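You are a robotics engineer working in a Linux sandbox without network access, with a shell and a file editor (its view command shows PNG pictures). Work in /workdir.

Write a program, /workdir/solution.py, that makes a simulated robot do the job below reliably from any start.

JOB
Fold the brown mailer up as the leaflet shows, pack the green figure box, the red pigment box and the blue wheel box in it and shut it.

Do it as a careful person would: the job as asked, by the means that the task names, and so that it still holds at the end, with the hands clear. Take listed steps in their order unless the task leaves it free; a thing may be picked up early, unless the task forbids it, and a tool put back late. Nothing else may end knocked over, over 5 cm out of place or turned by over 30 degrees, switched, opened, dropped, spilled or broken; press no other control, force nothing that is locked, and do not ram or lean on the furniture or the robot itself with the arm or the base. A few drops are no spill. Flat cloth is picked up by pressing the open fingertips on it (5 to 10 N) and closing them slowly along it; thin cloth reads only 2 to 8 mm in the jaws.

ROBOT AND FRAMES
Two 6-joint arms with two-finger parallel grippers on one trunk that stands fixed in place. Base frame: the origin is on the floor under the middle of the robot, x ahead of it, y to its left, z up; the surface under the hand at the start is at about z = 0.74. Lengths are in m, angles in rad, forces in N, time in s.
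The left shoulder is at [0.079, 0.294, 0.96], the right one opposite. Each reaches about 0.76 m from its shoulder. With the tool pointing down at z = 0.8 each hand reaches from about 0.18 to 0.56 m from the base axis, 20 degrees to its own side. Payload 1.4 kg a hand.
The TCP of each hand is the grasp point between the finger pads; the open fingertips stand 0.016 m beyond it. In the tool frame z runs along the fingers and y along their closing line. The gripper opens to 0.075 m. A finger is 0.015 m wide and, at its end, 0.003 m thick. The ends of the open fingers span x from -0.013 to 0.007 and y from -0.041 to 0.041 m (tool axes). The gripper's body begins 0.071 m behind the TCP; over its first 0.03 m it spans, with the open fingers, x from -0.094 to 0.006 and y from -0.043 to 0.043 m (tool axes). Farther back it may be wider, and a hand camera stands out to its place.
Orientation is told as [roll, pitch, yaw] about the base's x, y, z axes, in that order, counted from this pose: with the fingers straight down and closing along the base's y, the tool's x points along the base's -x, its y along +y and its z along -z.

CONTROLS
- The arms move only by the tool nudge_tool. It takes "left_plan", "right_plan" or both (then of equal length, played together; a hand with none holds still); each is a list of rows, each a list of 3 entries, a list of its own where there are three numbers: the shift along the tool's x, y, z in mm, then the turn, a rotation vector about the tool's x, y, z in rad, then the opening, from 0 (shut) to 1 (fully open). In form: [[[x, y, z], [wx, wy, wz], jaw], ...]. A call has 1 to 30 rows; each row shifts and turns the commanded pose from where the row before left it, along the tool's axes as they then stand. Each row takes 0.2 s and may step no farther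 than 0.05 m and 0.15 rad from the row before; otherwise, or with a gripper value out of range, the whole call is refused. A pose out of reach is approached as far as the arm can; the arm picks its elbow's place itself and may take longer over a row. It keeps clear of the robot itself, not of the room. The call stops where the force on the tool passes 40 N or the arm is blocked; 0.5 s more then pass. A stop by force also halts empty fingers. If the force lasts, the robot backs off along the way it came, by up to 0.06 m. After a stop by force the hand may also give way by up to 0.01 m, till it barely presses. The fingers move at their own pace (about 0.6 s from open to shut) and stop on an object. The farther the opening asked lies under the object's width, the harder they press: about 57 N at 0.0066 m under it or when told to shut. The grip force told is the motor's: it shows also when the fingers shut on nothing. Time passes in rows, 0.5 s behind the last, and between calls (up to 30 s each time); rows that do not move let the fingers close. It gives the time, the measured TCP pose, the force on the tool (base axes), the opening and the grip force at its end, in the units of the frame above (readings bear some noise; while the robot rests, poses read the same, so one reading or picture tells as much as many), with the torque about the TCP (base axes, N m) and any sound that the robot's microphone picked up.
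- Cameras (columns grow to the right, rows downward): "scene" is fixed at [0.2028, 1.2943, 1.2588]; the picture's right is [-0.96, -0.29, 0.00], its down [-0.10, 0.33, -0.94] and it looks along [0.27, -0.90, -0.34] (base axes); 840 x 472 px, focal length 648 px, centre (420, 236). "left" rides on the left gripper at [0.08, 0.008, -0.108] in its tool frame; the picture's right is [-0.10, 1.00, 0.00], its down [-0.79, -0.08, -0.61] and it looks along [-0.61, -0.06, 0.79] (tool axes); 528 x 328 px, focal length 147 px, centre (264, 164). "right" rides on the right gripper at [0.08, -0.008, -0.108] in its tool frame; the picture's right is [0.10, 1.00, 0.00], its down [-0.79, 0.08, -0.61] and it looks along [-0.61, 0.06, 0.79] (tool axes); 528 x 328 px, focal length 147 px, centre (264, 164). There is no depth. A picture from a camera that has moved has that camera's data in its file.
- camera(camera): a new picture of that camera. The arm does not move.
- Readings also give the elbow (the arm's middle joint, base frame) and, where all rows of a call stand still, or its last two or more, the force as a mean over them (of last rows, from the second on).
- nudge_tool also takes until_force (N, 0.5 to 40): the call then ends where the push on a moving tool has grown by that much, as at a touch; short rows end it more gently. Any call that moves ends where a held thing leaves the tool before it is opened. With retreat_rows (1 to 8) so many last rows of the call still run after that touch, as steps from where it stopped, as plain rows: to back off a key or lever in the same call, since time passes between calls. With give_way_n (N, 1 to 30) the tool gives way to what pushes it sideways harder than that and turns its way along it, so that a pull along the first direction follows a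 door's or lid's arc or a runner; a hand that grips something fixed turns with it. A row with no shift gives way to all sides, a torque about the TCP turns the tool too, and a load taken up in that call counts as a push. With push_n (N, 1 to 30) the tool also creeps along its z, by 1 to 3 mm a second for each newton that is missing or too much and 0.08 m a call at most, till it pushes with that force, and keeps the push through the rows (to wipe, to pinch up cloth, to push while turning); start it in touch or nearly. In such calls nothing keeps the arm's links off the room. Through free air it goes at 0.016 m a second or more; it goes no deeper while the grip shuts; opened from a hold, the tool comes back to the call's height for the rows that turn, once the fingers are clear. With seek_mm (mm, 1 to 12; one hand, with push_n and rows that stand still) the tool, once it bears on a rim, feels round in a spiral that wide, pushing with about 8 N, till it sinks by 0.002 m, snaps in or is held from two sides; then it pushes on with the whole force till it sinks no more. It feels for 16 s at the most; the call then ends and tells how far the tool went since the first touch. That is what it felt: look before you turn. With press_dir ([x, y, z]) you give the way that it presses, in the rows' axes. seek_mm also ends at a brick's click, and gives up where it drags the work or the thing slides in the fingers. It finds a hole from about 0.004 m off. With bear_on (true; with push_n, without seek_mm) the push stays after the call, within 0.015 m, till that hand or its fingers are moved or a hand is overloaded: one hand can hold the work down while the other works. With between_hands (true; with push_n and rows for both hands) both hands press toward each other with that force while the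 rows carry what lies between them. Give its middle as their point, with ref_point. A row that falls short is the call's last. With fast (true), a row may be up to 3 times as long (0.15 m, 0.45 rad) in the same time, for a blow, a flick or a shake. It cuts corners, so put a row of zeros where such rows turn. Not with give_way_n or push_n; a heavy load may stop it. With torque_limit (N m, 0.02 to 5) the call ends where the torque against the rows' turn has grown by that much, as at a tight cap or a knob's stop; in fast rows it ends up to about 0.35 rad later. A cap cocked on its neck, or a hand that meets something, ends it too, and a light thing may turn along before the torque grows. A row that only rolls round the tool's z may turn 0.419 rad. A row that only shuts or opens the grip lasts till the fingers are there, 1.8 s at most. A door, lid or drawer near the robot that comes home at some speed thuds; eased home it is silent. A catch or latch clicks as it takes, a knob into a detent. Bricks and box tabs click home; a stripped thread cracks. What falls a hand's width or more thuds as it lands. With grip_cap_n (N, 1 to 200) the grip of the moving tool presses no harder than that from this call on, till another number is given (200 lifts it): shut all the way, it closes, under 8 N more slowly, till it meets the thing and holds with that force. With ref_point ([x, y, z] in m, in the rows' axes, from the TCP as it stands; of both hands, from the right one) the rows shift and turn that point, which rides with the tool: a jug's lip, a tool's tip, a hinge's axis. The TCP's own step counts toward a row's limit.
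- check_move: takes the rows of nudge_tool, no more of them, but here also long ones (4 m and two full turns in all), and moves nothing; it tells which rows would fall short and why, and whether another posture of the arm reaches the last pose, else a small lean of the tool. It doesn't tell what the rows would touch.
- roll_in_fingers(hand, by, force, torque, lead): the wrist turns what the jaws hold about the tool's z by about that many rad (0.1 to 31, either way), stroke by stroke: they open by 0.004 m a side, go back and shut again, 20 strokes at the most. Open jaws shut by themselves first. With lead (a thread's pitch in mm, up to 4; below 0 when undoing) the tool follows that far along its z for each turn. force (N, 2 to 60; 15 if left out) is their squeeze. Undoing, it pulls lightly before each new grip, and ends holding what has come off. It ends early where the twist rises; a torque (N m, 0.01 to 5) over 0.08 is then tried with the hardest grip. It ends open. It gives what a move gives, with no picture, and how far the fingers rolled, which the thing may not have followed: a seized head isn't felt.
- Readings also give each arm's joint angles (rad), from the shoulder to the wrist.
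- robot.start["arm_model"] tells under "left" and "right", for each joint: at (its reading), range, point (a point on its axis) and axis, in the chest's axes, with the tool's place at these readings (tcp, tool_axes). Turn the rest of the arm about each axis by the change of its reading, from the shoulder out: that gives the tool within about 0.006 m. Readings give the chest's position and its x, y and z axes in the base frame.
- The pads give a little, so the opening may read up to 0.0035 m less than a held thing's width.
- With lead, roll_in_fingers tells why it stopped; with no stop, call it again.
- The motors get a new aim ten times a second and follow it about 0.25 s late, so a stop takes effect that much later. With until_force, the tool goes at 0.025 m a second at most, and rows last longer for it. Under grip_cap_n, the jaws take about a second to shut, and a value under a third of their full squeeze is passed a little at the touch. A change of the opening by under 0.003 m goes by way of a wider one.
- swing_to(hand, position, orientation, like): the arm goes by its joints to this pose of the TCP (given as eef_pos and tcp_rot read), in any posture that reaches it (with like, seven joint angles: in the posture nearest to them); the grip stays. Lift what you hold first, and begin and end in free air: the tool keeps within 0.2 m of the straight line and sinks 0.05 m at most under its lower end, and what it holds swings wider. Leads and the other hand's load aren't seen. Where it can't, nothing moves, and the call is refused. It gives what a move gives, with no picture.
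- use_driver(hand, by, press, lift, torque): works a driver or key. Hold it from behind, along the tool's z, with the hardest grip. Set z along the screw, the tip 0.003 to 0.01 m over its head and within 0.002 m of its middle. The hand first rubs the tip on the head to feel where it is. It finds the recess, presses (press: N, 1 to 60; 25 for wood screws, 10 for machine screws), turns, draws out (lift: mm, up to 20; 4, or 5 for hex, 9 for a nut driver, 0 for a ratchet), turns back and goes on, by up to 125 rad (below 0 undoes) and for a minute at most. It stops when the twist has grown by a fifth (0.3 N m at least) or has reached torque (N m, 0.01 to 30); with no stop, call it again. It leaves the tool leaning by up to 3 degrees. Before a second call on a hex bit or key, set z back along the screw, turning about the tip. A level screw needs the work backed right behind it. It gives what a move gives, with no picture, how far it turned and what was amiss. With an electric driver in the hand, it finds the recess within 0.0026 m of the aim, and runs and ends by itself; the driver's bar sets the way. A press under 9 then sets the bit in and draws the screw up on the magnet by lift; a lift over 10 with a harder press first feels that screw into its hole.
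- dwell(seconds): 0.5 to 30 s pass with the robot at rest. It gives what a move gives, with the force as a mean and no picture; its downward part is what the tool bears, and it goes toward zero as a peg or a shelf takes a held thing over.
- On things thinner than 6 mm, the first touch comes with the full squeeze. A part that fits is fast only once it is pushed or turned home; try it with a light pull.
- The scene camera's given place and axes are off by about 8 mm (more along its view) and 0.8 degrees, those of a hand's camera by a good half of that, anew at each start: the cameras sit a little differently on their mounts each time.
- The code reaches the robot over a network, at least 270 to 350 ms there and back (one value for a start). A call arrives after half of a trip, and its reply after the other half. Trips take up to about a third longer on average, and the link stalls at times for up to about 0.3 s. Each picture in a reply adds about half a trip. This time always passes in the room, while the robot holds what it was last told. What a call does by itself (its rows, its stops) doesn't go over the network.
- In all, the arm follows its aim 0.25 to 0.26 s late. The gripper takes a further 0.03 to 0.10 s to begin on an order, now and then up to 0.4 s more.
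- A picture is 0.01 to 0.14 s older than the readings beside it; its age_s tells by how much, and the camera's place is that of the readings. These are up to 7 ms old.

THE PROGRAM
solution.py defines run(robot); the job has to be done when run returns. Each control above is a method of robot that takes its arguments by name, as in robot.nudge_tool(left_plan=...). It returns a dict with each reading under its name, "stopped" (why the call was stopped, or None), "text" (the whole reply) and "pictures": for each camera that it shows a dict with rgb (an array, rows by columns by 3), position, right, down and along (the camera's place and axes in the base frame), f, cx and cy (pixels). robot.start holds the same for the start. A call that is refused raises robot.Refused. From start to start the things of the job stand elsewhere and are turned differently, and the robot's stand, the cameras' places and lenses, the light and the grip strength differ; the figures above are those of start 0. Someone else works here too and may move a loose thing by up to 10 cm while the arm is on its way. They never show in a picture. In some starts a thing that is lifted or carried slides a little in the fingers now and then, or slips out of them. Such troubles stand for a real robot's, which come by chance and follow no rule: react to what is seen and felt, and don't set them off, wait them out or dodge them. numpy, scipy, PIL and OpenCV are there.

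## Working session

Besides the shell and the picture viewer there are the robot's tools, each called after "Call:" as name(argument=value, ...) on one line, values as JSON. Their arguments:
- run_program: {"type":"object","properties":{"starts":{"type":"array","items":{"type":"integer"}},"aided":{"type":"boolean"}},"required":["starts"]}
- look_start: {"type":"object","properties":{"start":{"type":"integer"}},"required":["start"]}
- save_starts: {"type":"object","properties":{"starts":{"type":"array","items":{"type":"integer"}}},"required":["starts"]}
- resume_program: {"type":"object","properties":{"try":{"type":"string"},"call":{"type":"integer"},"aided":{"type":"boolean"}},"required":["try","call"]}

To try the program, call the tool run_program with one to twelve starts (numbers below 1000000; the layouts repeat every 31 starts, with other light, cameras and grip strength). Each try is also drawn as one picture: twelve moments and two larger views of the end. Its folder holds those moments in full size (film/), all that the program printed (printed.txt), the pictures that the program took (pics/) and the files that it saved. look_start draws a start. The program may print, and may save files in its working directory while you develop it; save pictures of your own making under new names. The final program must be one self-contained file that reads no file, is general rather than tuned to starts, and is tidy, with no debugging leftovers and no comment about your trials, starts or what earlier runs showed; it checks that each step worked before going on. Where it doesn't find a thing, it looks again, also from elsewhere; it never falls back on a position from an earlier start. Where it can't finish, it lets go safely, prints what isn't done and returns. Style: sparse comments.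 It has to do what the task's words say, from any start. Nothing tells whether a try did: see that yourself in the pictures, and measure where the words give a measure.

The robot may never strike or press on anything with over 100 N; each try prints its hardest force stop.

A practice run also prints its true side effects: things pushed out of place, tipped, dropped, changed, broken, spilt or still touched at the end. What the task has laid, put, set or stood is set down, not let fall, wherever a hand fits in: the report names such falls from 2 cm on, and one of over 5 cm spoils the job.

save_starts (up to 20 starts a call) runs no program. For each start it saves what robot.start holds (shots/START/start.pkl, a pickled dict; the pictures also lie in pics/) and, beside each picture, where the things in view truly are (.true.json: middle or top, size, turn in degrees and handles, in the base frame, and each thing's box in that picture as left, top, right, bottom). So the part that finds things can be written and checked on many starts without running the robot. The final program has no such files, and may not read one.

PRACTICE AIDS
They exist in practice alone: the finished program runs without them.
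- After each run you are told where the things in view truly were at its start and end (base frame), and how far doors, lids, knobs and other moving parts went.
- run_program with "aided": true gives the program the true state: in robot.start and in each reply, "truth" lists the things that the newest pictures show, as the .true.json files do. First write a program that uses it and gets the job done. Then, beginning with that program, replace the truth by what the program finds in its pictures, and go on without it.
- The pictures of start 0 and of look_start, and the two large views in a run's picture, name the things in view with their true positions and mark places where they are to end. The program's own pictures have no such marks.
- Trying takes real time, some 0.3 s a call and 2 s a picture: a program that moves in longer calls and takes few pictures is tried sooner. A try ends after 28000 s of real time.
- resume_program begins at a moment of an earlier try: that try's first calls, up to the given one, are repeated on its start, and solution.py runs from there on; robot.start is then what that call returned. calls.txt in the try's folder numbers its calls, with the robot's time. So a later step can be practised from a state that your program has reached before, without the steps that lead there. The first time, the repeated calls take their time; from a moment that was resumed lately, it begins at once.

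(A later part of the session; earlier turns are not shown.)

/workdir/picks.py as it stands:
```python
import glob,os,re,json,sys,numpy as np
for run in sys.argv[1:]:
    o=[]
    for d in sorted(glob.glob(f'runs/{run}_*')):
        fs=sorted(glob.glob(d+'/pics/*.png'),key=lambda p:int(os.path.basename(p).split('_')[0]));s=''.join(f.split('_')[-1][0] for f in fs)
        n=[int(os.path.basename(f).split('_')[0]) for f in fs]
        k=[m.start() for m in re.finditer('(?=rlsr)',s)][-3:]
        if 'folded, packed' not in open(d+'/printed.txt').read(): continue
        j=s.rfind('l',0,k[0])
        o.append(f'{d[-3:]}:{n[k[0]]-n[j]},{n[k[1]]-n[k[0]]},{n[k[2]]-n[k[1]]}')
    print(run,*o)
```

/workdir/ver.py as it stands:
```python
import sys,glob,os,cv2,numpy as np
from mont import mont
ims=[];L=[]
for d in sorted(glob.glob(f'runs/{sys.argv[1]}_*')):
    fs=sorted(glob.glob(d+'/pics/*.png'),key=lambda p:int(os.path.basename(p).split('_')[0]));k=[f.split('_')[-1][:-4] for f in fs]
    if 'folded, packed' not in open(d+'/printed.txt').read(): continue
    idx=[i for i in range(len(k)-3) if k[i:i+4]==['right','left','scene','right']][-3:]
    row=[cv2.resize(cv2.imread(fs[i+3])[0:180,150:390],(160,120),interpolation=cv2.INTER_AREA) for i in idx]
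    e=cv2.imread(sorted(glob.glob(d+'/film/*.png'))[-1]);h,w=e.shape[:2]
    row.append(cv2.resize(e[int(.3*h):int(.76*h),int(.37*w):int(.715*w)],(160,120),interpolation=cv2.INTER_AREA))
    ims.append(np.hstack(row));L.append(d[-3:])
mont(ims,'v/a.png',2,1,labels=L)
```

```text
truly, at the start (base frame, m): brown mailer middle [0.42, 0.134, 0.741], turned -91.0 degrees; green figure box middle [0.544, -0.091, 0.748], turned -75.0 degrees; brown mailer inside top [0.424, 0.134, 0.743], turned -91.0 degrees; red pigment box middle [0.266, -0.082, 0.748], turned -80.0 degrees; blue wheel box middle [0.561, -0.29, 0.748], turned -114.0 degrees; brown mailer front wall middle [0.322, 0.135, 0.741], turned to 0.0 degrees (shut 90.0, open 0.0); brown mailer right front ear middle [0.322, 0.008, 0.741], turned to -0.0 degrees (shut 90.0, open 0.0); brown mailer right outer wall middle [0.418, -0.006, 0.741], turned to 0.0 degrees (shut 90.0, open 0.0); brown mailer left front ear middle [0.325, 0.263, 0.741], turned to -0.0 degrees (shut 90.0, open 0.0); brown mailer right wall top middle [0.418, -0.046, 0.741], turned to 0.0 degrees (shut 90.0, open 0.0); brown mailer right inner wall middle [0.417, -0.085, 0.741], turned to 0.0 degrees (shut 90.0, open 0.0); brown mailer left outer wall middle [0.422, 0.274, 0.741], turned to 0.0 degrees (shut 90.0, open 0.0); brown mailer back wall middle [0.518, 0.133, 0.741], turned to -0.0 degrees (shut 90.0, open 0.0); brown mailer right back ear middle [0.515, 0.005, 0.741], turned to 0.0 degrees (shut 90.0, open 0.0); brown mailer left wall top middle [0.422, 0.314, 0.741], turned to 0.0 degrees (shut 90.0, open 0.0); brown mailer left back ear middle [0.518, 0.26, 0.741], turned to 0.0 degrees (shut 90.0, open 0.0)
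truly, at the end (base frame, m): brown mailer right wall top middle [0.43, -0.088, 0.815], turned to 88.8 degrees (shut 90.0, open 0.0); brown mailer right outer wall middle [0.43, -0.092, 0.778], turned to 89.6 degrees (shut 90.0, open 0.0); brown mailer right inner wall middle [0.43, -0.085, 0.779], turned to 90.6 degrees (shut 90.0, open 0.0); brown mailer left wall top middle [0.424, 0.112, 0.815], turned to 82.1 degrees (shut 90.0, open 0.0); brown mailer lid middle [0.427, 0.012, 0.812], turned to 91.1 degrees (shut 90.0, open 0.0); brown mailer left outer wall middle [0.424, 0.115, 0.778], turned to 89.7 degrees (shut 90.0, open 0.0); brown mailer left inner wall middle [0.424, 0.108, 0.779], turned to 97.3 degrees (shut 90.0, open 0.0); brown mailer front wall middle [0.365, 0.01, 0.778], turned to 89.3 degrees (shut 90.0, open 0.0)
truly, parts that move: brown mailer front wall turns from 90 (shut) to 0 (open) degrees: 0 at the start, 0 to 93.1 on the way, 89.3 at the end; brown mailer right front ear turns from 90 (shut) to 0 (open) degrees: -0 at the start, -0 to 169.9 on the way, 89.6 at the end; brown mailer right outer wall turns from 90 (shut) to 0 (open) degrees: 0 at the start, 0 to 90.3 on the way, 89.6 at the end; brown mailer left front ear turns from 90 (shut) to 0 (open) degrees: -0 at the start, -0 to 167.6 on the way, 89.6 at the end; brown mailer right wall top turns from 90 (shut) to 0 (open) degrees: 0 at the start, 0 to 98.5 on the way, 88.8 at the end; brown mailer right inner wall turns from 90 (shut) to 0 (open) degrees: 0 at the start, 0 to 109.9 on the way, 90.6 at the end; brown mailer left outer wall turns from 90 (shut) to 0 (open) degrees: 0 at the start, -0.2 to 90.3 on the way, 89.7 at the end; brown mailer back wall turns from 90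 (shut) to 0 (open) degrees: -0 at the start, -0.1 to 147.7 on the way, 91 at the end
The mailer is folded, packed and shut.

start 214: the program ran to its end; ended at 1207 s after 513 calls; force stops 0; side effects: none; picture: runs/153_start214/film.png
truly, at the start (base frame, m): brown mailer middle [0.4, 0.178, 0.741], turned -61.0 degrees; green figure box middle [0.32, -0.234, 0.748], turned 179.0 degrees; brown mailer inside top [0.404, 0.18, 0.743], turned -61.0 degrees; red pigment box middle [0.436, -0.231, 0.748], turned 76.0 degrees; blue wheel box middle [0.588, -0.236, 0.748], turned 88.0 degrees; brown mailer front wall middle [0.314, 0.131, 0.741], turned to 0.0 degrees (shut 90.0, open 0.0); brown mailer right front ear middle [0.376, 0.019, 0.741], turned to -0.0 degrees (shut 90.0, open 0.0); brown mailer left front ear middle [0.254, 0.244, 0.741], turned to -0.0 degrees (shut 90.0, open 0.0); brown mailer right outer wall middle [0.467, 0.055, 0.741], turned to 0.0 degrees (shut 90.0, open 0.0); brown mailer right wall top middle [0.486, 0.02, 0.741], turned to 0.0 degrees (shut 90.0, open 0.0); brown mailer left outer wall middle [0.333, 0.301, 0.741], turned to 0.0 degrees (shut 90.0, open 0.0); brown mailer right inner wall middle [0.505, -0.015, 0.741], turned to 0.0 degrees (shut 90.0, open 0.0); brown mailer left wall top middle [0.314, 0.336, 0.741], turned to 0.0 degrees (shut 90.0, open 0.0); brown mailer back wall middle [0.486, 0.225, 0.741], turned to -0.0 degrees (shut 90.0, open 0.0); brown mailer right back ear middle [0.546, 0.112, 0.741], turned to 0.0 degrees (shut 90.0, open 0.0); brown mailer left inner wall middle [0.295, 0.37, 0.741], turned to 0.0 degrees (shut 90.0, open 0.0)
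truly, at the end (base frame, m): brown mailer right wall top middle [0.434, -0.093, 0.815], turned to 89.2 degrees (shut 90.0, open 0.0); brown mailer right outer wall middle [0.434, -0.096, 0.778], turned to 89.6 degrees (shut 90.0, open 0.0); brown mailer right inner wall middle [0.434, -0.089, 0.779], turned to 90.2 degrees (shut 90.0, open 0.0); brown mailer left wall top middle [0.427, 0.108, 0.815], turned to 88.1 degrees (shut 90.0, open 0.0); brown mailer lid middle [0.431, 0.007, 0.812], turned to 91.4 degrees (shut 90.0, open 0.0); brown mailer left outer wall middle [0.427, 0.111, 0.778], turned to 89.6 degrees (shut 90.0, open 0.0); brown mailer left lid wing middle [0.429, 0.1, 0.785], turned to 89.2 degrees (shut 90.0, open 0.0); brown mailer left inner wall middle [0.427, 0.104, 0.779], turned to 91.3 degrees (shut 90.0, open 0.0); brown mailer front wall middle [0.369, 0.005, 0.778], turned to 89.6 degrees (shut 90.0, open 0.0)
truly, parts that move: brown mailer front wall turns from 90 (shut) to 0 (open) degrees: 0 at the start, 0 to 93.2 on the way, 89.6 at the end; brown mailer right front ear turns from 90 (shut) to 0 (open) degrees: -0 at the start, -0 to 167.7 on the way, 89.6 at the end; brown mailer left front ear turns from 90 (shut) to 0 (open) degrees: -0 at the start, -0 to 167.4 on the way, 89.6 at the end; brown mailer right outer wall turns from 90 (shut) to 0 (open) degrees: 0 at the start, 0 to 90.3 on the way, 89.6 at the end; brown mailer right wall top turns from 90 (shut) to 0 (open) degrees: 0 at the start, 0 to 98.5 on the way, 89.2 at the end; brown mailer left outer wall turns from 90 (shut) to 0 (open) degrees: 0 at the start, -0.1 to 90.4 on the way, 89.6 at the end; brown mailer right inner wall turns from 90 (shut) to 0 (open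) degrees: 0 at the start, 0 to 104.7 on the way, 90.2 at the end; brown mailer left wall top turns from 90 (shut) to 0 (open) degrees: 0 at the start, 0 to 90.4 on the way, 88.1 at the end
The mailer is folded, packed and shut.

start 244: the program ran to its end; ended at 1735 s after 747 calls; force stops 0; side effects: none; picture: runs/153_start244/film.png
truly, at the start (base frame, m): brown mailer middle [0.486, 0.202, 0.741], turned 28.0 degrees; green figure box middle [0.233, -0.131, 0.748], turned -81.0 degrees; brown mailer inside top [0.484, 0.205, 0.743], turned 28.0 degrees; red pigment box middle [0.399, -0.124, 0.748], turned -113.0 degrees; blue wheel box middle [0.503, -0.235, 0.748], turned 105.0 degrees; brown mailer left front ear middle [0.419, 0.056, 0.741], turned to -0.0 degrees (shut 90.0, open 0.0); brown mailer left wall top middle [0.327, 0.116, 0.741], turned to 0.0 degrees (shut 90.0, open 0.0); brown mailer left inner wall middle [0.293, 0.097, 0.741], turned to 0.0 degrees (shut 90.0, open 0.0); brown mailer left back ear middle [0.327, 0.226, 0.741], turned to 0.0 degrees (shut 90.0, open 0.0); brown mailer left outer wall middle [0.363, 0.135, 0.741], turned to 0.0 degrees (shut 90.0, open 0.0); brown mailer left lid wing middle [0.288, 0.316, 0.741], turned to 0.0 degrees (shut 90.0, open 0.0); brown mailer back wall middle [0.439, 0.288, 0.741], turned to -0.0 degrees (shut 90.0, open 0.0); brown mailer lid middle [0.393, 0.373, 0.741], turned to -0.0 degrees (shut 90.0, open 0.0); brown mailer front wall middle [0.532, 0.116, 0.741], turned to 0.0 degrees (shut 90.0, open 0.0); brown mailer tuck flap middle [0.349, 0.454, 0.741], turned to -0.0 degrees (shut 90.0, open 0.0); brown mailer right back ear middle [0.552,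 0.347, 0.741], turned to 0.0 degrees (shut 90.0, open 0.0)
truly, at the end (base frame, m): brown mailer middle [0.446, 0.008, 0.741], turned -91.0 degrees; green figure box middle [0.477, -0.013, 0.751], turned 89.0 degrees; brown mailer right wall top middle [0.444, -0.092, 0.815], turned to 88.5 degrees (shut 90.0, open 0.0); brown mailer right lid wing middle [0.439, -0.084, 0.817], turned to 88.7 degrees (shut 90.0, open 0.0); brown mailer tuck flap middle [0.366, 0.01, 0.869], turned to 25.5 degrees (shut 90.0, open 0.0); brown mailer right outer wall middle [0.444, -0.095, 0.778], turned to 89.6 degrees (shut 90.0, open 0.0); brown mailer right inner wall middle [0.444, -0.088, 0.779], turned to 91.0 degrees (shut 90.0, open 0.0); brown mailer left wall top middle [0.448, 0.109, 0.815], turned to 86.8 degrees (shut 90.0, open 0.0); brown mailer left lid wing middle [0.442, 0.101, 0.817], turned to 88.7 degrees (shut 90.0, open 0.0); brown mailer lid middle [0.453, 0.008, 0.842], turned to 62.0 degrees (shut 90.0, open 0.0); brown mailer left outer wall middle [0.448, 0.112, 0.778], turned to 89.6 degrees (shut 90.0, open 0.0); brown mailer front wall middle [0.385, 0.009, 0.778], turned to 90.9 degrees (shut 90.0, open 0.0)
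truly, parts that move: brown mailer left front ear turns from 90 (shut) to 0 (open) degrees: -0 at the start, -0 to 169 on the way, 89.6 at the end; brown mailer left wall top turns from 90 (shut) to 0 (open) degrees: 0 at the start, 0 to 90.5 on the way, 86.8 at the end; brown mailer left inner wall turns from 90 (shut) to 0 (open) degrees: 0 at the start, -0.1 to 109.5 on the way, 92.6 at the end; brown mailer left back ear turns from 90 (shut) to 0 (open) degrees: 0 at the start, -11.4 to 121.4 on the way, 89.5 at the end; brown mailer left outer wall turns from 90 (shut) to 0 (open) degrees: 0 at the start, -0.2 to 90.5 on the way, 89.6 at the end; brown mailer left lid wing turns from 90 (shut) to 0 (open) degrees: 0 at the start, 0 to 89.2 on the way, 88.7 at the end; brown mailer back wall turns from 90 (shut) to 0 (open) degrees: -0 at the start, -0.1 to 148.3 on the way, 91 at the end; brown mailer lid turns from 90 (shut) to 0 (open) degrees: -0 at the start, -57.9 to 91.8 on the way, 62 at the end
Could not shut the lid: the lid is not shut with its flaps inside
Could not shut the lid: the lid is not shut with its flaps inside
Could not shut the lid: the lid is not shut with its flaps inside
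Could not shut the lid: the lid is not shut with its flaps inside
Not done: shut the lid
```

```bash
cd /workdir && python ver.py 153 && python picks.py 153 && cat src/shut.py src/steps.py
```

```text
153 201:28,20,18 204:25,17,17 205:25,20,17 206:23,17,18 207:23,17,20 208:23,17,31 209:23,18,17 210:25,18,17 211:23,20,17 212:22,18,23 214:23,20,17


LID_PLACE = vec(0.424, 0.0, -90)


def wing_stroke(mailer, hand, end=172):
    """The fingertip's way from behind a lid wing round to its front, folding it flat on the lid."""
    wing = hand + " lid wing"
    angles, outs, forwards = np.transpose(((0, 58, 2), (45, 50, 30), (90, 42, 46), (135, 25, 56), (172, 10, 58)))

    def behind(angle, w=142, gap=5):
        state = mailer.folded({wing: angle})
        R = attitude(mailer, hand, np.interp(angle, angles, outs), np.interp(angle, angles, forwards))
        push = state.frame(wing)[1][:, 2] * np.interp(angle, (0, 50, 150, 172), (0, 2.5, 3, 6)) * (gap == 5)
        return within_reach(hand, Pose(state.on(wing, -SIDE[hand] * w, 209, -gap), R, force=push))

    start = mailer.angles[wing]
    return [behind(start, 180, 20), behind(start, 146, 16)] + [behind(angle) for angle in np.linspace(start, end, 11)]


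def above_side(mailer, hand):
    return finger(mailer, hand, 190, 0, 175, 45, 20)


def look_at_lid(cell, hand, creases):
    cell.travel(hand, above_side(cell.mailer, hand), cell.mailer)
    return cell.observe([hand, "scene"], creases, mm=10)


def hold_lid(cell):
    """The right hand takes the lid at its corner, stands it upright and turns the tray square to the robot."""
    mailer = look_at_lid(cell, "right", {"lid": (-50, 30)})
    close_on(cell, "right", "lid", pinch(mailer, "right", "lid", 68, 241, -25, -1), 60)
    stages = ((mailer.place, -5), (LID_PLACE, 0), (LID_PLACE, 20), (LID_PLACE, -3))
    carry_to(cell, "right", "lid", [Mailer.at(*place, mailer.angles).folded({"lid": lid}) for place, lid in stages], push=3)
    carry_to(cell, "right", "lid", [cell.mailer], push=6)


def hold_tuck(cell, hand):
    mailer = look_at_lid(cell, hand, {"tuck flap": (-15, 75)})
    pose = pinch(mailer, hand, "tuck flap", 66, 292, -12, -1)
    close_on(cell, hand, "tuck flap", pose)
    cell.move({hand: pose.pressing(7)})


def fold_wing(cell, hand):
    wing = hand + " lid wing"
    mailer = look_at_lid(cell, hand, {wing: (-20, 110)})
    for enough in (85, 83, 80):
        stroke = wing_stroke(mailer, hand)
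        cell.travel(hand, stroke[0], mailer)
        cell.move({hand: stroke + [stroke[-1].raised(0), stroke[-2].backed(70)]}, step=10)
        check_hold(cell, OTHER[hand])
        cell.mailer = mailer.folded({wing: 90})
        mailer = look_at_lid(cell, hand, {wing: (0, 100)})
        if mailer.angles[wing] > enough:
            return
    raise Trouble(f"the {wing} does not stay folded")


def bend_tuck(cell, hand):
    """Creases the held tuck flap; with the lid leaning back, the push down keeps the tray from tipping."""
    mailer = cell.mailer
    stages = ((-14, 9), (-29, 27), (-32, 104), (-24, 75), (0, 62))
    carry_to(cell, hand, "tuck flap", [mailer.folded({"lid": lid, "tuck flap": tuck}) for lid, tuck in stages], push=10)
    release(cell, hand)
    if look_at_lid(cell, hand, {"tuck flap": (0, 90)}).angles["tuck flap"] < 30:
        raise Trouble("the tuck flap does not stay bent")


def fold_lid_flaps(cell):
    hold_lid(cell)
    if cell.mailer.angles["left lid wing"] < 85:
        fold_wing(cell, "left")
    hold_tuck(cell, "left")
    release(cell, "right")
    if cell.mailer.angles["right lid wing"] < 85:
        fold_wing(cell, "right")
    rest(cell, ["right"])
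    bend_tuck(cell, "left")
    rest(cell, ["left"])


def on_tuck(mailer, lid, tuck, gap=5):
    tip = mailer.folded({"lid": lid, "tuck flap": tuck}).on("tuck flap", 0, 299, -gap)
    return within_reach("right", Pose(tip, attitude(mailer, "right", 32, np.interp(lid + tuck, (70, 120, 170), (25, 35, 52)))))


def on_lid(mailer, lid, along, push=0.0, drag=0.0, gap=4):
    state = mailer.folded({"lid": lid})
    force = state.frame("lid")[1] @ vec(0, drag, push)
    return within_reach("left", Pose(state.on("lid", 0, 134 + along, -gap), attitude(mailer, "left", 40, 2), force=force))


def steered(cell, pose):
    """The pose with the force added that the right fingertip has been lacking so far."""
    arm = cell.arms["right"]
    return pose.but(force=np.clip(arm.aim.force + 200 * (arm.aim.tip - arm.pose.tip), -7, 7))


def watch_tuck(cell, lid, creases):
    cell.mailer = cell.mailer.folded({"lid": lid, "tuck flap": 105})
    return cell.observe(["right", "scene"], {"lid": (5, 85), **creases}, mm=10)


def turn_tuck_under(cell):
    """The right fingertip draws the lid forward and bends the tuck flap under, bearing down so steeply that the tray stays put."""
    mailer = cell.mailer
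    start = mailer.angles["lid"], mailer.angles["tuck flap"]
    lid = max(start[0] + 5, 31)
    cell.travel("right", on_tuck(mailer, *start, gap=30), mailer)
    cell.move({"right": [on_tuck(mailer, *stage).pressing(1) for stage in np.linspace(start, (lid, start[1] + 12), 5)]}, step=8)
    for tucks in (np.linspace(start[1] + 12, 110, 5)[1:], (112, 114), (116, 118)):
        for tuck in tucks:
            cell.move({"right": steered(cell, on_tuck(mailer, 31, tuck))}, step=8)
        mailer = watch_tuck(cell, 30, {"tuck flap": (60, 130)})
        if mailer.angles["tuck flap"] > 97:
            return mailer
    raise Trouble("the tuck flap did not bend under")


def tuck_in(cell):
    """The left fingertip lowers the lid while the right keeps the tuck flap bent until it is behind the front wall."""
    mailer = turn_tuck_under(cell)
    cell.travel("left", on_lid(mailer, mailer.angles["lid"], 54, gap=25), mailer)
    cell.move({"left": on_lid(mailer, mailer.angles["lid"], 54, 1, -1)}, step=6)
    for push in (4, 5, 6):
        for lid in np.arange(65, min(mailer.angles["lid"], 60) + 3, -7)[::-1]:
            cell.move({"right": steered(cell, on_tuck(mailer, lid, 108)), "left": on_lid(mailer, lid, 54, push, (lid - 45) / 10)}, step=6)
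        mailer = watch_tuck(cell, 65, {})
        behind_wall = (cell.arms["right"].pose.tip - mailer.on("front wall", 0, -134)) @ mailer.axes[:, 1]
        if mailer.angles["lid"] > 54 and behind_wall > -0.002:
            return cell.move({"right": [on_tuck(mailer, 65, 102), on_tuck(mailer, 60, 95, gap=12)],
                              "left": [on_lid(mailer, 72, 54, 6, 2.5), on_lid(mailer, 80, 54, 9, 2.5)]}, step=6)
    raise Trouble("the tuck flap is not behind the front wall")


def square_walls(cell):
    """Two fingertips press the front and the back wall toward each other, which brings the lid's edge up to the front wall."""
    def outside(hand, gap, push, height=60):
        way, v, forward = {"left": (1, 67, 2), "right": (-1, 72, 14)}[hand]
        return finger(cell.mailer, hand, 0, way * (v + gap), height, 36, forward, force=(0, -way * push, 0))

    for hand in HANDS:
        cell.travel(hand, outside(hand, 22, 0, 100), cell.mailer)
    stages = ((22, 0), (6, 0), (0, 3), (0, 6), (0, 6), (0, 6), (6, 0), (22, 0), (22, 0, 110))
    cell.move({hand: [outside(hand, *stage) for stage in stages] for hand in HANDS}, step=8)
    cell.mailer = cell.mailer.folded({"front wall": 89, "back wall": 90})


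def shut_lid(cell):
    creases = {"lid": (-20, 92), "tuck flap": (0, 95)}
    lid = look_at_lid(cell, "right", creases).angles["lid"]
    if lid < 22 and astray(cell.mailer, LID_PLACE + (0.01, 0, 0), (0.028, 0.035, 8)):
        close_on(cell, "right", "front wall", pinch(cell.mailer, "right", "front wall", 55, -116, 58, 1), 40)
        carry_to(cell, "right", "base", [Mailer.at(*LID_PLACE, cell.mailer.angles)], push=1)
        release(cell, "right", 40)
        look_at_lid(cell, "right", creases)
    if lid < 72:
        tuck_in(cell)
    else:
        cell.travel("left", on_lid(cell.mailer, lid, 54, gap=25), cell.mailer)
    cell.move({"right": cell.arms["right"].aim.raised(40), "left": [on_lid(cell.mailer, 90, 54, 11)] * 3}, step=8)
    lift_off(cell, "left", 40)
    cell.mailer = cell.mailer.folded({"lid": 90, "tuck flap": 90, "left lid wing": 90, "right lid wing": 90})
    square_walls(cell)
    for hand in HANDS:
        angles = look_at_lid(cell, hand, {"lid": (20, 95), "tuck flap": (0, 100), hand + " lid wing": (0, 95)}).angles
        rest(cell, [hand])
        if angles["lid"] < 83 or min(angles["tuck flap"], angles[hand + " lid wing"]) < 45:
            raise Trouble("the lid is not shut with its flaps inside")


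STEPS = (("find the mailer", survey), ("move the boxes aside", clear_boxes), ("slide the mailer into reach", place_blank),
         ("fold the back wall up", fold_back_wall), ("fold the front wall up", fold_front_wall),
         ("fold and lock the right side", build_right_side), ("fold and lock the left side", build_left_side),
         ("pack the boxes", pack_boxes), ("fold the lid's wings and tuck flap", fold_lid_flaps), ("shut the lid", shut_lid))
CREASE_SPANS = {"back wall": (0, 95), "front wall": (0, 88), "lid": (-55, 92), "tuck flap": (-15, 100), "outer wall": (0, 90),
                "inner wall": (0, 100), "wall top": (0, 90), "front ear": (-30, 110), "back ear": (-30, 110), "lid wing": (0, 100)}
ATTEMPTS = 4


def put_box_back(cell):
    arm, down = cell.arms["right"], cell.picked_at
    if down is not None and abs(arm.aim.jaw - down.jaw) < 1e-6 and arm.pose.jaw > down.jaw + 0.04:
        cell.travel("right", down.raised(50), cell.mailer)
        cell.move({"right": [down] * 2 + [down.but(jaw=1.0)] * 2}, step=12)


def let_go(cell):
    """Frees both hands, a holding one last, and brings them to rest."""
    with suppress(Trouble, cell.robot.Refused):
        put_box_back(cell)
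    for hand in sorted(HANDS, key=lambda hand: hand in cell.holds):
        arm = cell.arms[hand]
        with suppress(Trouble, cell.robot.Refused):
            release(cell, hand, 60, min(1.0, arm.pose.jaw + 0.4) if arm.gap > 0.001 else 0.0)
        with suppress(Trouble, cell.robot.Refused):
            rest(cell, [hand])
    cell.holds.clear()


def take_stock(cell):
    """Measures the mailer's place and every crease that can still move."""
    rest(cell)
    mailer = cell.mailer = Mailer.at(*cell.mailer.place, cell.mailer.angles)
    spans = {name: span for name in PANELS for kind, span in CREASE_SPANS.items() if name.endswith(kind) and name not in cell.locked}
    sprung = [mailer.folded({"back wall": wall, "lid": lid}) for wall, lid in ((0, 0), (5, 45), (60, -30)) if not cell.locked]
    cell.observe(["scene", "left", "right"], {name: span for name, span in spans.items() if name in CREASE_SPANS},
                 mm=15, degrees=8, options=[mailer] + sprung)
    squared = Mailer.at(*np.clip(cell.mailer.place, (0.4, -0.1, -105), (0.5, 0.15, -75)))
    for hand in HANDS:
        cell.travel(hand, above_side(squared, hand), cell.mailer)
        cell.observe([hand, "scene"], {name: span for name, span in spans.items() if name.startswith(hand)}, mm=10)
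        rest(cell, [hand])


def attempt(cell, task, step):
    for count in range(ATTEMPTS):
        try:
            if count and step not in (survey, clear_boxes, place_blank):
                take_stock(cell)
            step(cell)
            return True
        except (Trouble, cell.robot.Refused) as trouble:
            print(f"Could not {task}: {trouble}")
            let_go(cell)
    return False


def run(robot):
    cell = Cell(robot)
    for number, (task, step) in enumerate(STEPS):
        if not attempt(cell, task, step):
            print("Not done: " + "; ".join(task for task, _ in STEPS[number:]))
            return
    print("The mailer is folded, packed and shut.")
```

View /workdir/v/a.png

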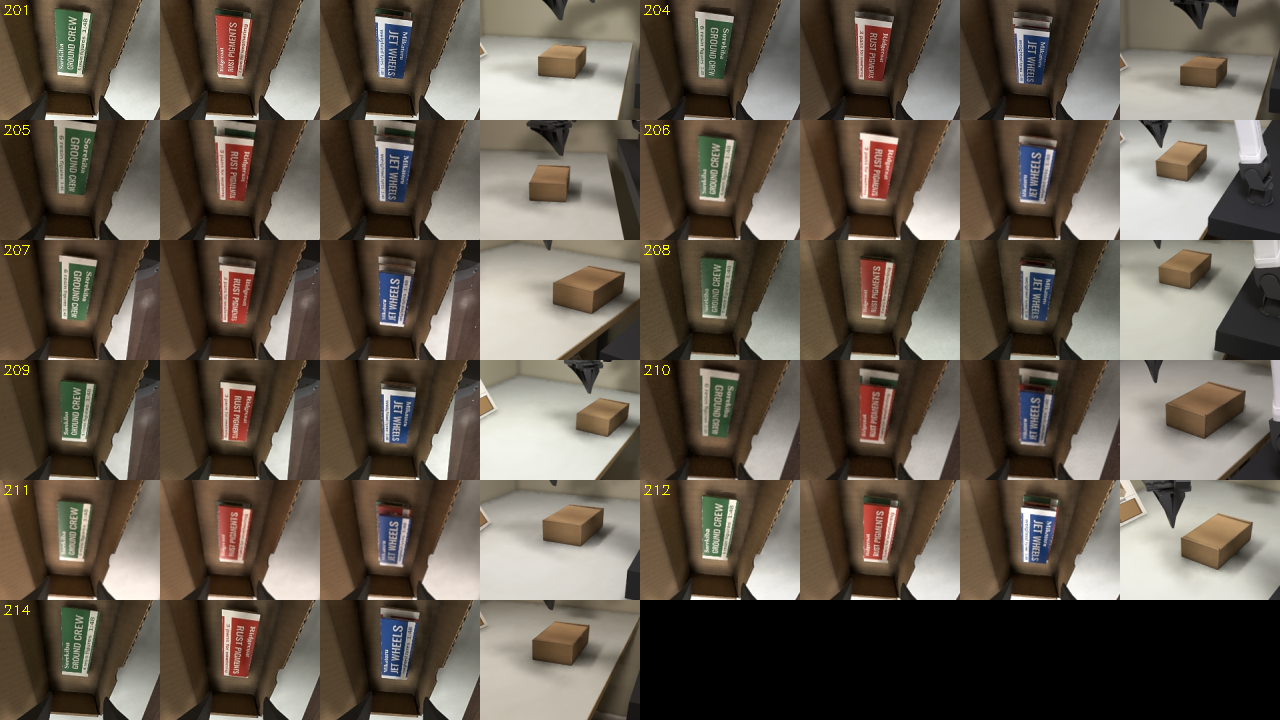

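View /workdir/runs/153_start244/film.png

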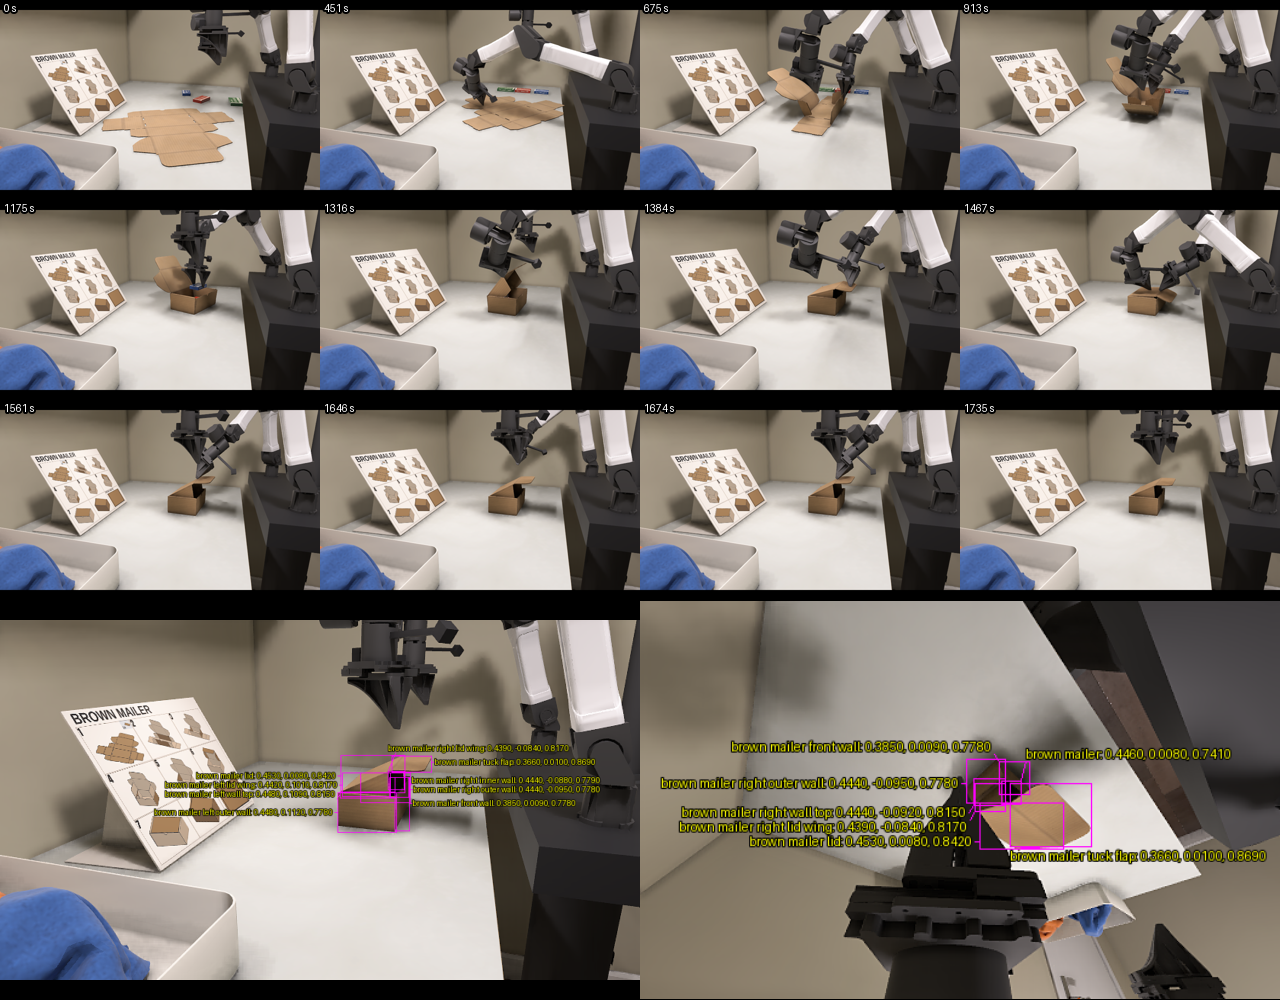

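```bash
cd /workdir && d=runs/153_start244; ls $d; ls $d/pics/*.png | sed 's/.*\///' | sort -n | tail -120 | tr '\n' ' '; echo; awk 'NR>=545 && NR<=640' $d/calls.txt | cut -c1-70 | paste - - | column -t -s$'\t'; cat mont.py; cat src/dev.py | cut -c1-260
```

```text
calls.txt
film
film.png
pics
printed.txt
solution.py
417_scene.png 422_left.png 423_scene.png 425_left.png 426_scene.png 431_left.png 432_scene.png 434_left.png 435_scene.png 442_left.png 443_scene.png 445_left.png 446_scene.png 466_left.png 467_scene.png 469_left.png 470_scene.png 478_right.png 479_scene.png 481_right.png 483_right.png 485_right.png 491_right.png 492_left.png 493_scene.png 496_right.png 498_right.png 500_right.png 501_scene.png 503_right.png 505_right.png 511_right.png 512_left.png 513_scene.png 516_right.png 518_right.png 520_right.png 521_scene.png 525_right.png 526_scene.png 528_right.png 530_right.png 539_right.png 541_right.png 542_scene.png 544_right.png 546_right.png 552_right.png 553_left.png 554_scene.png 557_right.png 559_right.png 560_scene.png 562_right.png 563_scene.png 570_left.png 571_scene.png 576_left.png 577_scene.png 579_left.png 580_scene.png 586_right.png 587_scene.png 592_right.png 593_scene.png 600_left.png 601_scene.png 605_right.png 606_scene.png 613_right.png 614_scene.png 619_right.png 620_scene.png 628_left.png 629_scene.png 642_scene.png 643_left.png 644_right.png 646_left.png 647_scene.png 651_right.png 652_scene.png 656_right.png 657_scene.png 664_right.png 665_scene.png 669_right.png 670_scene.png 678_left.png 679_scene.png 692_scene.png 693_left.png 694_right.png 696_left.png 697_scene.png 701_right.png 702_scene.png 706_right.png 707_scene.png 714_right.png 715_scene.png 719_right.png 720_scene.png 728_left.png 729_scene.png 742_scene.png 743_left.png 744_right.png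 746_left.png 747_scene.png 751_right.png 752_scene.png 756_right.png 757_scene.png 764_right.png 765_scene.png 769_right.png 770_scene.png 778_left.png 779_scene.png 
import cv2,sys,numpy as np
def mont(files,out,cols=3,scale=1.0,crop=None,labels=None):
    ims=[]
    for i,f in enumerate(files):
        im=cv2.imread(f) if isinstance(f,str) else f
        if crop: im=im[crop[1]:crop[3],crop[0]:crop[2]]
        im=cv2.resize(im,None,fx=scale,fy=scale,interpolation=cv2.INTER_CUBIC if scale>1 else cv2.INTER_AREA)
        l=labels[i] if labels else (f if isinstance(f,str) else '')
        cv2.putText(im,l[-32:],(3,14),0,0.45,(0,255,255),1)
        ims.append(im)
    h=max(i.shape[0] for i in ims);w=max(i.shape[1] for i in ims)
    cols=min(cols,len(ims));rows=(len(ims)+cols-1)//cols
    o=np.zeros((rows*h,cols*w,3),np.uint8)
    for i,im in enumerate(ims): o[i//cols*h:i//cols*h+im.shape[0],i%cols*w:i%cols*w+im.shape[1]]=im
    cv2.imwrite(out,o)


import pickle, sys, time, traceback, base64
def fm(a,n=0): return ','.join(f'{x:.{n}f}' for x in a)
def short(n): return ''.join(w[0] for w in n.split())
class Spy:
    def __init__(s,robot):
        s.robot=robot;s.start=robot.start;s.Refused=robot.Refused;s.n=RESUME[0] if RESUME else 0;s.T={};s.at=dict.fromkeys(PANELS,-9);s.out=open('log.txt','w');s.marks={};s.views=[];s.calls=[];s.note(s.start);s.dry='hq' in robot.__dict__;s.cell=None;s.last={};
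    def note(s,r):
        s.seen=[]
        for t in r.get('truth') or []: n=t['name'].replace('brown mailer ','');s.T[n]=t;s.at[n]=s.n;s.seen.append(n)
        s.t=r.get('t',getattr(s,'t',0))
    def say(s,*a): print(*a,file=s.out,flush=True)
    def truth(s):
        if s.dry: b=s.robot.d.body('brown mailer');R=b.xmat.reshape(3,3).copy();return Mailer(b.xpos-R[:,2]*.0014,R,{n:t['now'] for n,t in s.T.items() if 'now' in t})
        m=s.T.get('brown mailer');return m and Mailer.at(*m['centre'][:2],m['yaw'],{n:t['now'] for n,t in s.T.items() if 'now' in t})
    def changes(s):
        m=s.T.get('brown mailer');o=[]
        if not m: return ''
        now={short(n):vec(t['now']) for n,t in s.T.items() if 'now' in t};now['M']=vec(*vec(*m['centre'][:2])*1000,m['yaw'],m['tilt'])
        now.update({n[:3].upper():vec(*vec(*t['centre'])*1000,t['yaw'],t.get('tilt',0)) for n,t in s.T.items() if n in BOXES})
            if np.abs(v-s.last.get(k,0)).max()>1.9: s.last[k]=v;o.append(k+':'+fm(v))
        return ' '.join(o)
    def __getattr__(s,k):
        def call(**kw):
            r=getattr(s.robot,k)(**kw);s.n+=1;s.note(r)
            if k!='camera':
                s.calls.append((s.n,{k:v for k,v in r.items() if k!='pictures'},{h:tuple(a.aim) for h,a in s.cell.arms.items()}))
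                for l in r['text'].split('\n'):
                    if not l.startswith(('t:','left_','right_','chest','left joints','right joints','stops so far')) and 'as was asked' not in l: s.say(' TXT',l[:200])
            return r
        return call
def say(*a): spy.say(*a)
def mark(name):
    c=spy.cell;M=c.mailer
    st=dict(cell={k:v for k,v in c.__dict__.items() if k not in('robot','arms','mailer','picked_at')},M=M and (M.origin,M.axes,M.angles),arms={h:{**a.__dict__,'aim':tuple(a.aim)} for h,a in c.arms.items()},T=spy.T)
    spy.marks[name]=(spy.n,pickle.dumps(st));say('==',name,spy.n,f't{spy.t}')
    if spy.dry: pickle.dump((spy.robot.state(),spy.marks[name]),open(name+'.mark','wb'))
def digest(tag):
    T=spy.truth() or spy.cell.mailer
    if T: now={short(n):a for n,a in T.angles.items()};say('##',tag,fm(T.place*[1e3,1e3,1]),*[f'{k}:{a:.0f}' for k,a in now.items() if abs(a-spy.seen_angles.get(k,0))>3]);spy.seen_angles=now
def chain(c,first=0,last=99,tries=4):
    globals()['ATTEMPTS']=tries
    for i,(_,s) in list(enumerate(STEPS))[first:last]:
        ok=attempt(c,_,s);digest(i)
        if not ok: return say('## FAILED')
        mark(str(i+1))
import builtins
def print(*a,**k):
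    if not k and sys.exc_info()[1]: report(sys.exc_info()[1])
    else: builtins.print(*a,**k)
def report(e):
    say('TROUBLE',spy.n,str(e)[:90],*[f.name for f in traceback.extract_tb(e.__traceback__) if f.name not in('move','wrapped')][2:]);digest('t')
def marked(name):
    f=globals()[name]
    def wrapped(c,*a,**k):
        tag=name+''.join(x[0] for x in a if isinstance(x,str))
        while tag in spy.marks: tag+='+'
        mark(tag);return f(c,*a,**k)
    globals()[name]=wrapped
for _n in 'hold_back fold_ear raise_side hook_front roll_side take_stock hold_tuck bend_tuck'.split(): marked(_n)
Spy.seen_angles={}
def where():
    f=sys._getframe(2)
    while f.f_code.co_name in('travel','rest','move'): f=f.f_back
    return f.f_code.co_name[:12]
_move=Rig.move
def move(c,goals,*a,**k):
    tr=sys._getframe(1).f_code.co_name=='travel'
    if SPLIT and not tr and where() in SPLIT and any(isinstance(g,list) for g in goals.values()):
        G={h:g if isinstance(g,list) else [g] for h,g in goals.items()}
        for i in range(max(map(len,G.values()))): move(c,{h:g[min(i,len(g)-1)] for h,g in G.items()},*a,**k)
        return
    try: _move(c,goals,*a,**k)
    finally:
        ch=spy.changes();M=c.mailer
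        if M and (ch or not tr and not spy.quiet):
            say(where(),*[f"{h[0].upper()}{fm((a.pose.tip-M.origin)@M.axes*1000)} e{fm((a.pose.tip-a.aim.tip)@M.axes*1000)} F{fm(a.felt@M.axes)}"+(f" g{a.gap*1000:.2g}" if a.gap>.0003 else '') for h,a in c.arms.items() if h in goals],ch)
Rig.move=move
_picture=Cell.picture
def picture(c,name):
    if spy.dry: spy.camera(camera=name);return None
    v=_picture(c,name);M=c.mailer
    spy.views.append(dict(locked=set(c.locked),n=spy.n,fn=where(),T=dict(spy.T),seen=spy.seen,errors=c.errors,cov=c.covariance.copy(),M=M and (M.origin,M.axes,M.angles),v={**{k:x for k,x in v.__dict__.items() if k not in('log','hidden')}},arms={h:tuple(a.pose)
Cell.picture=picture
def dry_patches():
    G=globals()
    def fit(c,*a,**k): c.mailer=spy.truth();c.support=1;return 1
    Cell.fit=fit;Cell.scan=lambda *a,**k:None;G['find_blank']=lambda v:spy.truth();G['find_box']=lambda v,n,floor=0:vec(*spy.T[n]['centre'][:2],spy.T[n]['yaw'])
def check(c):
    T=spy.truth()
    if T and not spy.dry: say(' est-true',fm((c.mailer.place-T.place)*[1e3,1e3,1],1),*[f'{short(n)}{c.mailer.angles.get(n,0)-a:+.0f}' for n,a in T.angles.items() if abs(c.mailer.angles.get(n,0)-a)>5 and spy.at[n]>spy.n-3],f's{c.support:.2f}')
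_observe=Cell.observe;CHEAT=0
def observe(c,cams,*a,**k):
    _observe(c,cams,*a,**k);check(c)
    if not spy.dry: spy.views[-1]['obs']=(len(cams),a,{n:[m.__dict__ for m in x] if n=='options' else x for n,x in k.items()},where())
    if CHEAT and spy.truth(): c.mailer=c.mailer.folded({n:x for n,x in spy.truth().angles.items() if abs(x-c.mailer.angles.get(n,0))>8 and spy.at[n]>spy.n-len(cams)})
    return c.mailer
Cell.observe=observe
job=globals().get('run')
def run(robot):
    global spy
    spy=Spy(robot);c=spy.cell=Cell(spy)
    if spy.dry: dry_patches()
    st=getattr(robot,'botstate',None) if spy.dry else RESUME and base64.b64decode(RESUME[1])
    if st:
        st=pickle.loads(st);c.mailer=st['M'] and Mailer(*st['M']);spy.T={**st['T'],**spy.T};c.__dict__.update(st['cell'])
        for h,a in st['arms'].items(): c.arms[h].__dict__.update({**a,'aim':Pose(*a['aim'])})
        for h,a in st.get('aims',{}).items(): c.arms[h].row_to(Pose(*a))
    elif spy.dry: c.mailer=spy.truth()
    say('start',spy.changes())
    try: main(c)
    except (Trouble,robot.Refused) as e: say('TROUBLE',str(e)[:150],[f.name+':'+str(f.lineno) for f in traceback.extract_tb(e.__traceback__)][1:-2])
    except Exception: say(repr(sys.exc_info()[1]),[f.name+':'+str(f.lineno) for f in traceback.extract_tb(sys.exc_info()[2])][1:])
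    mark('end');pickle.dump(spy.marks,open('marks.pkl','wb'))
    if not spy.dry: pickle.dump(spy.views,open('views.pkl','wb'));pickle.dump(spy.calls,open('calls.pkl','wb'))bash: column: command not found
```

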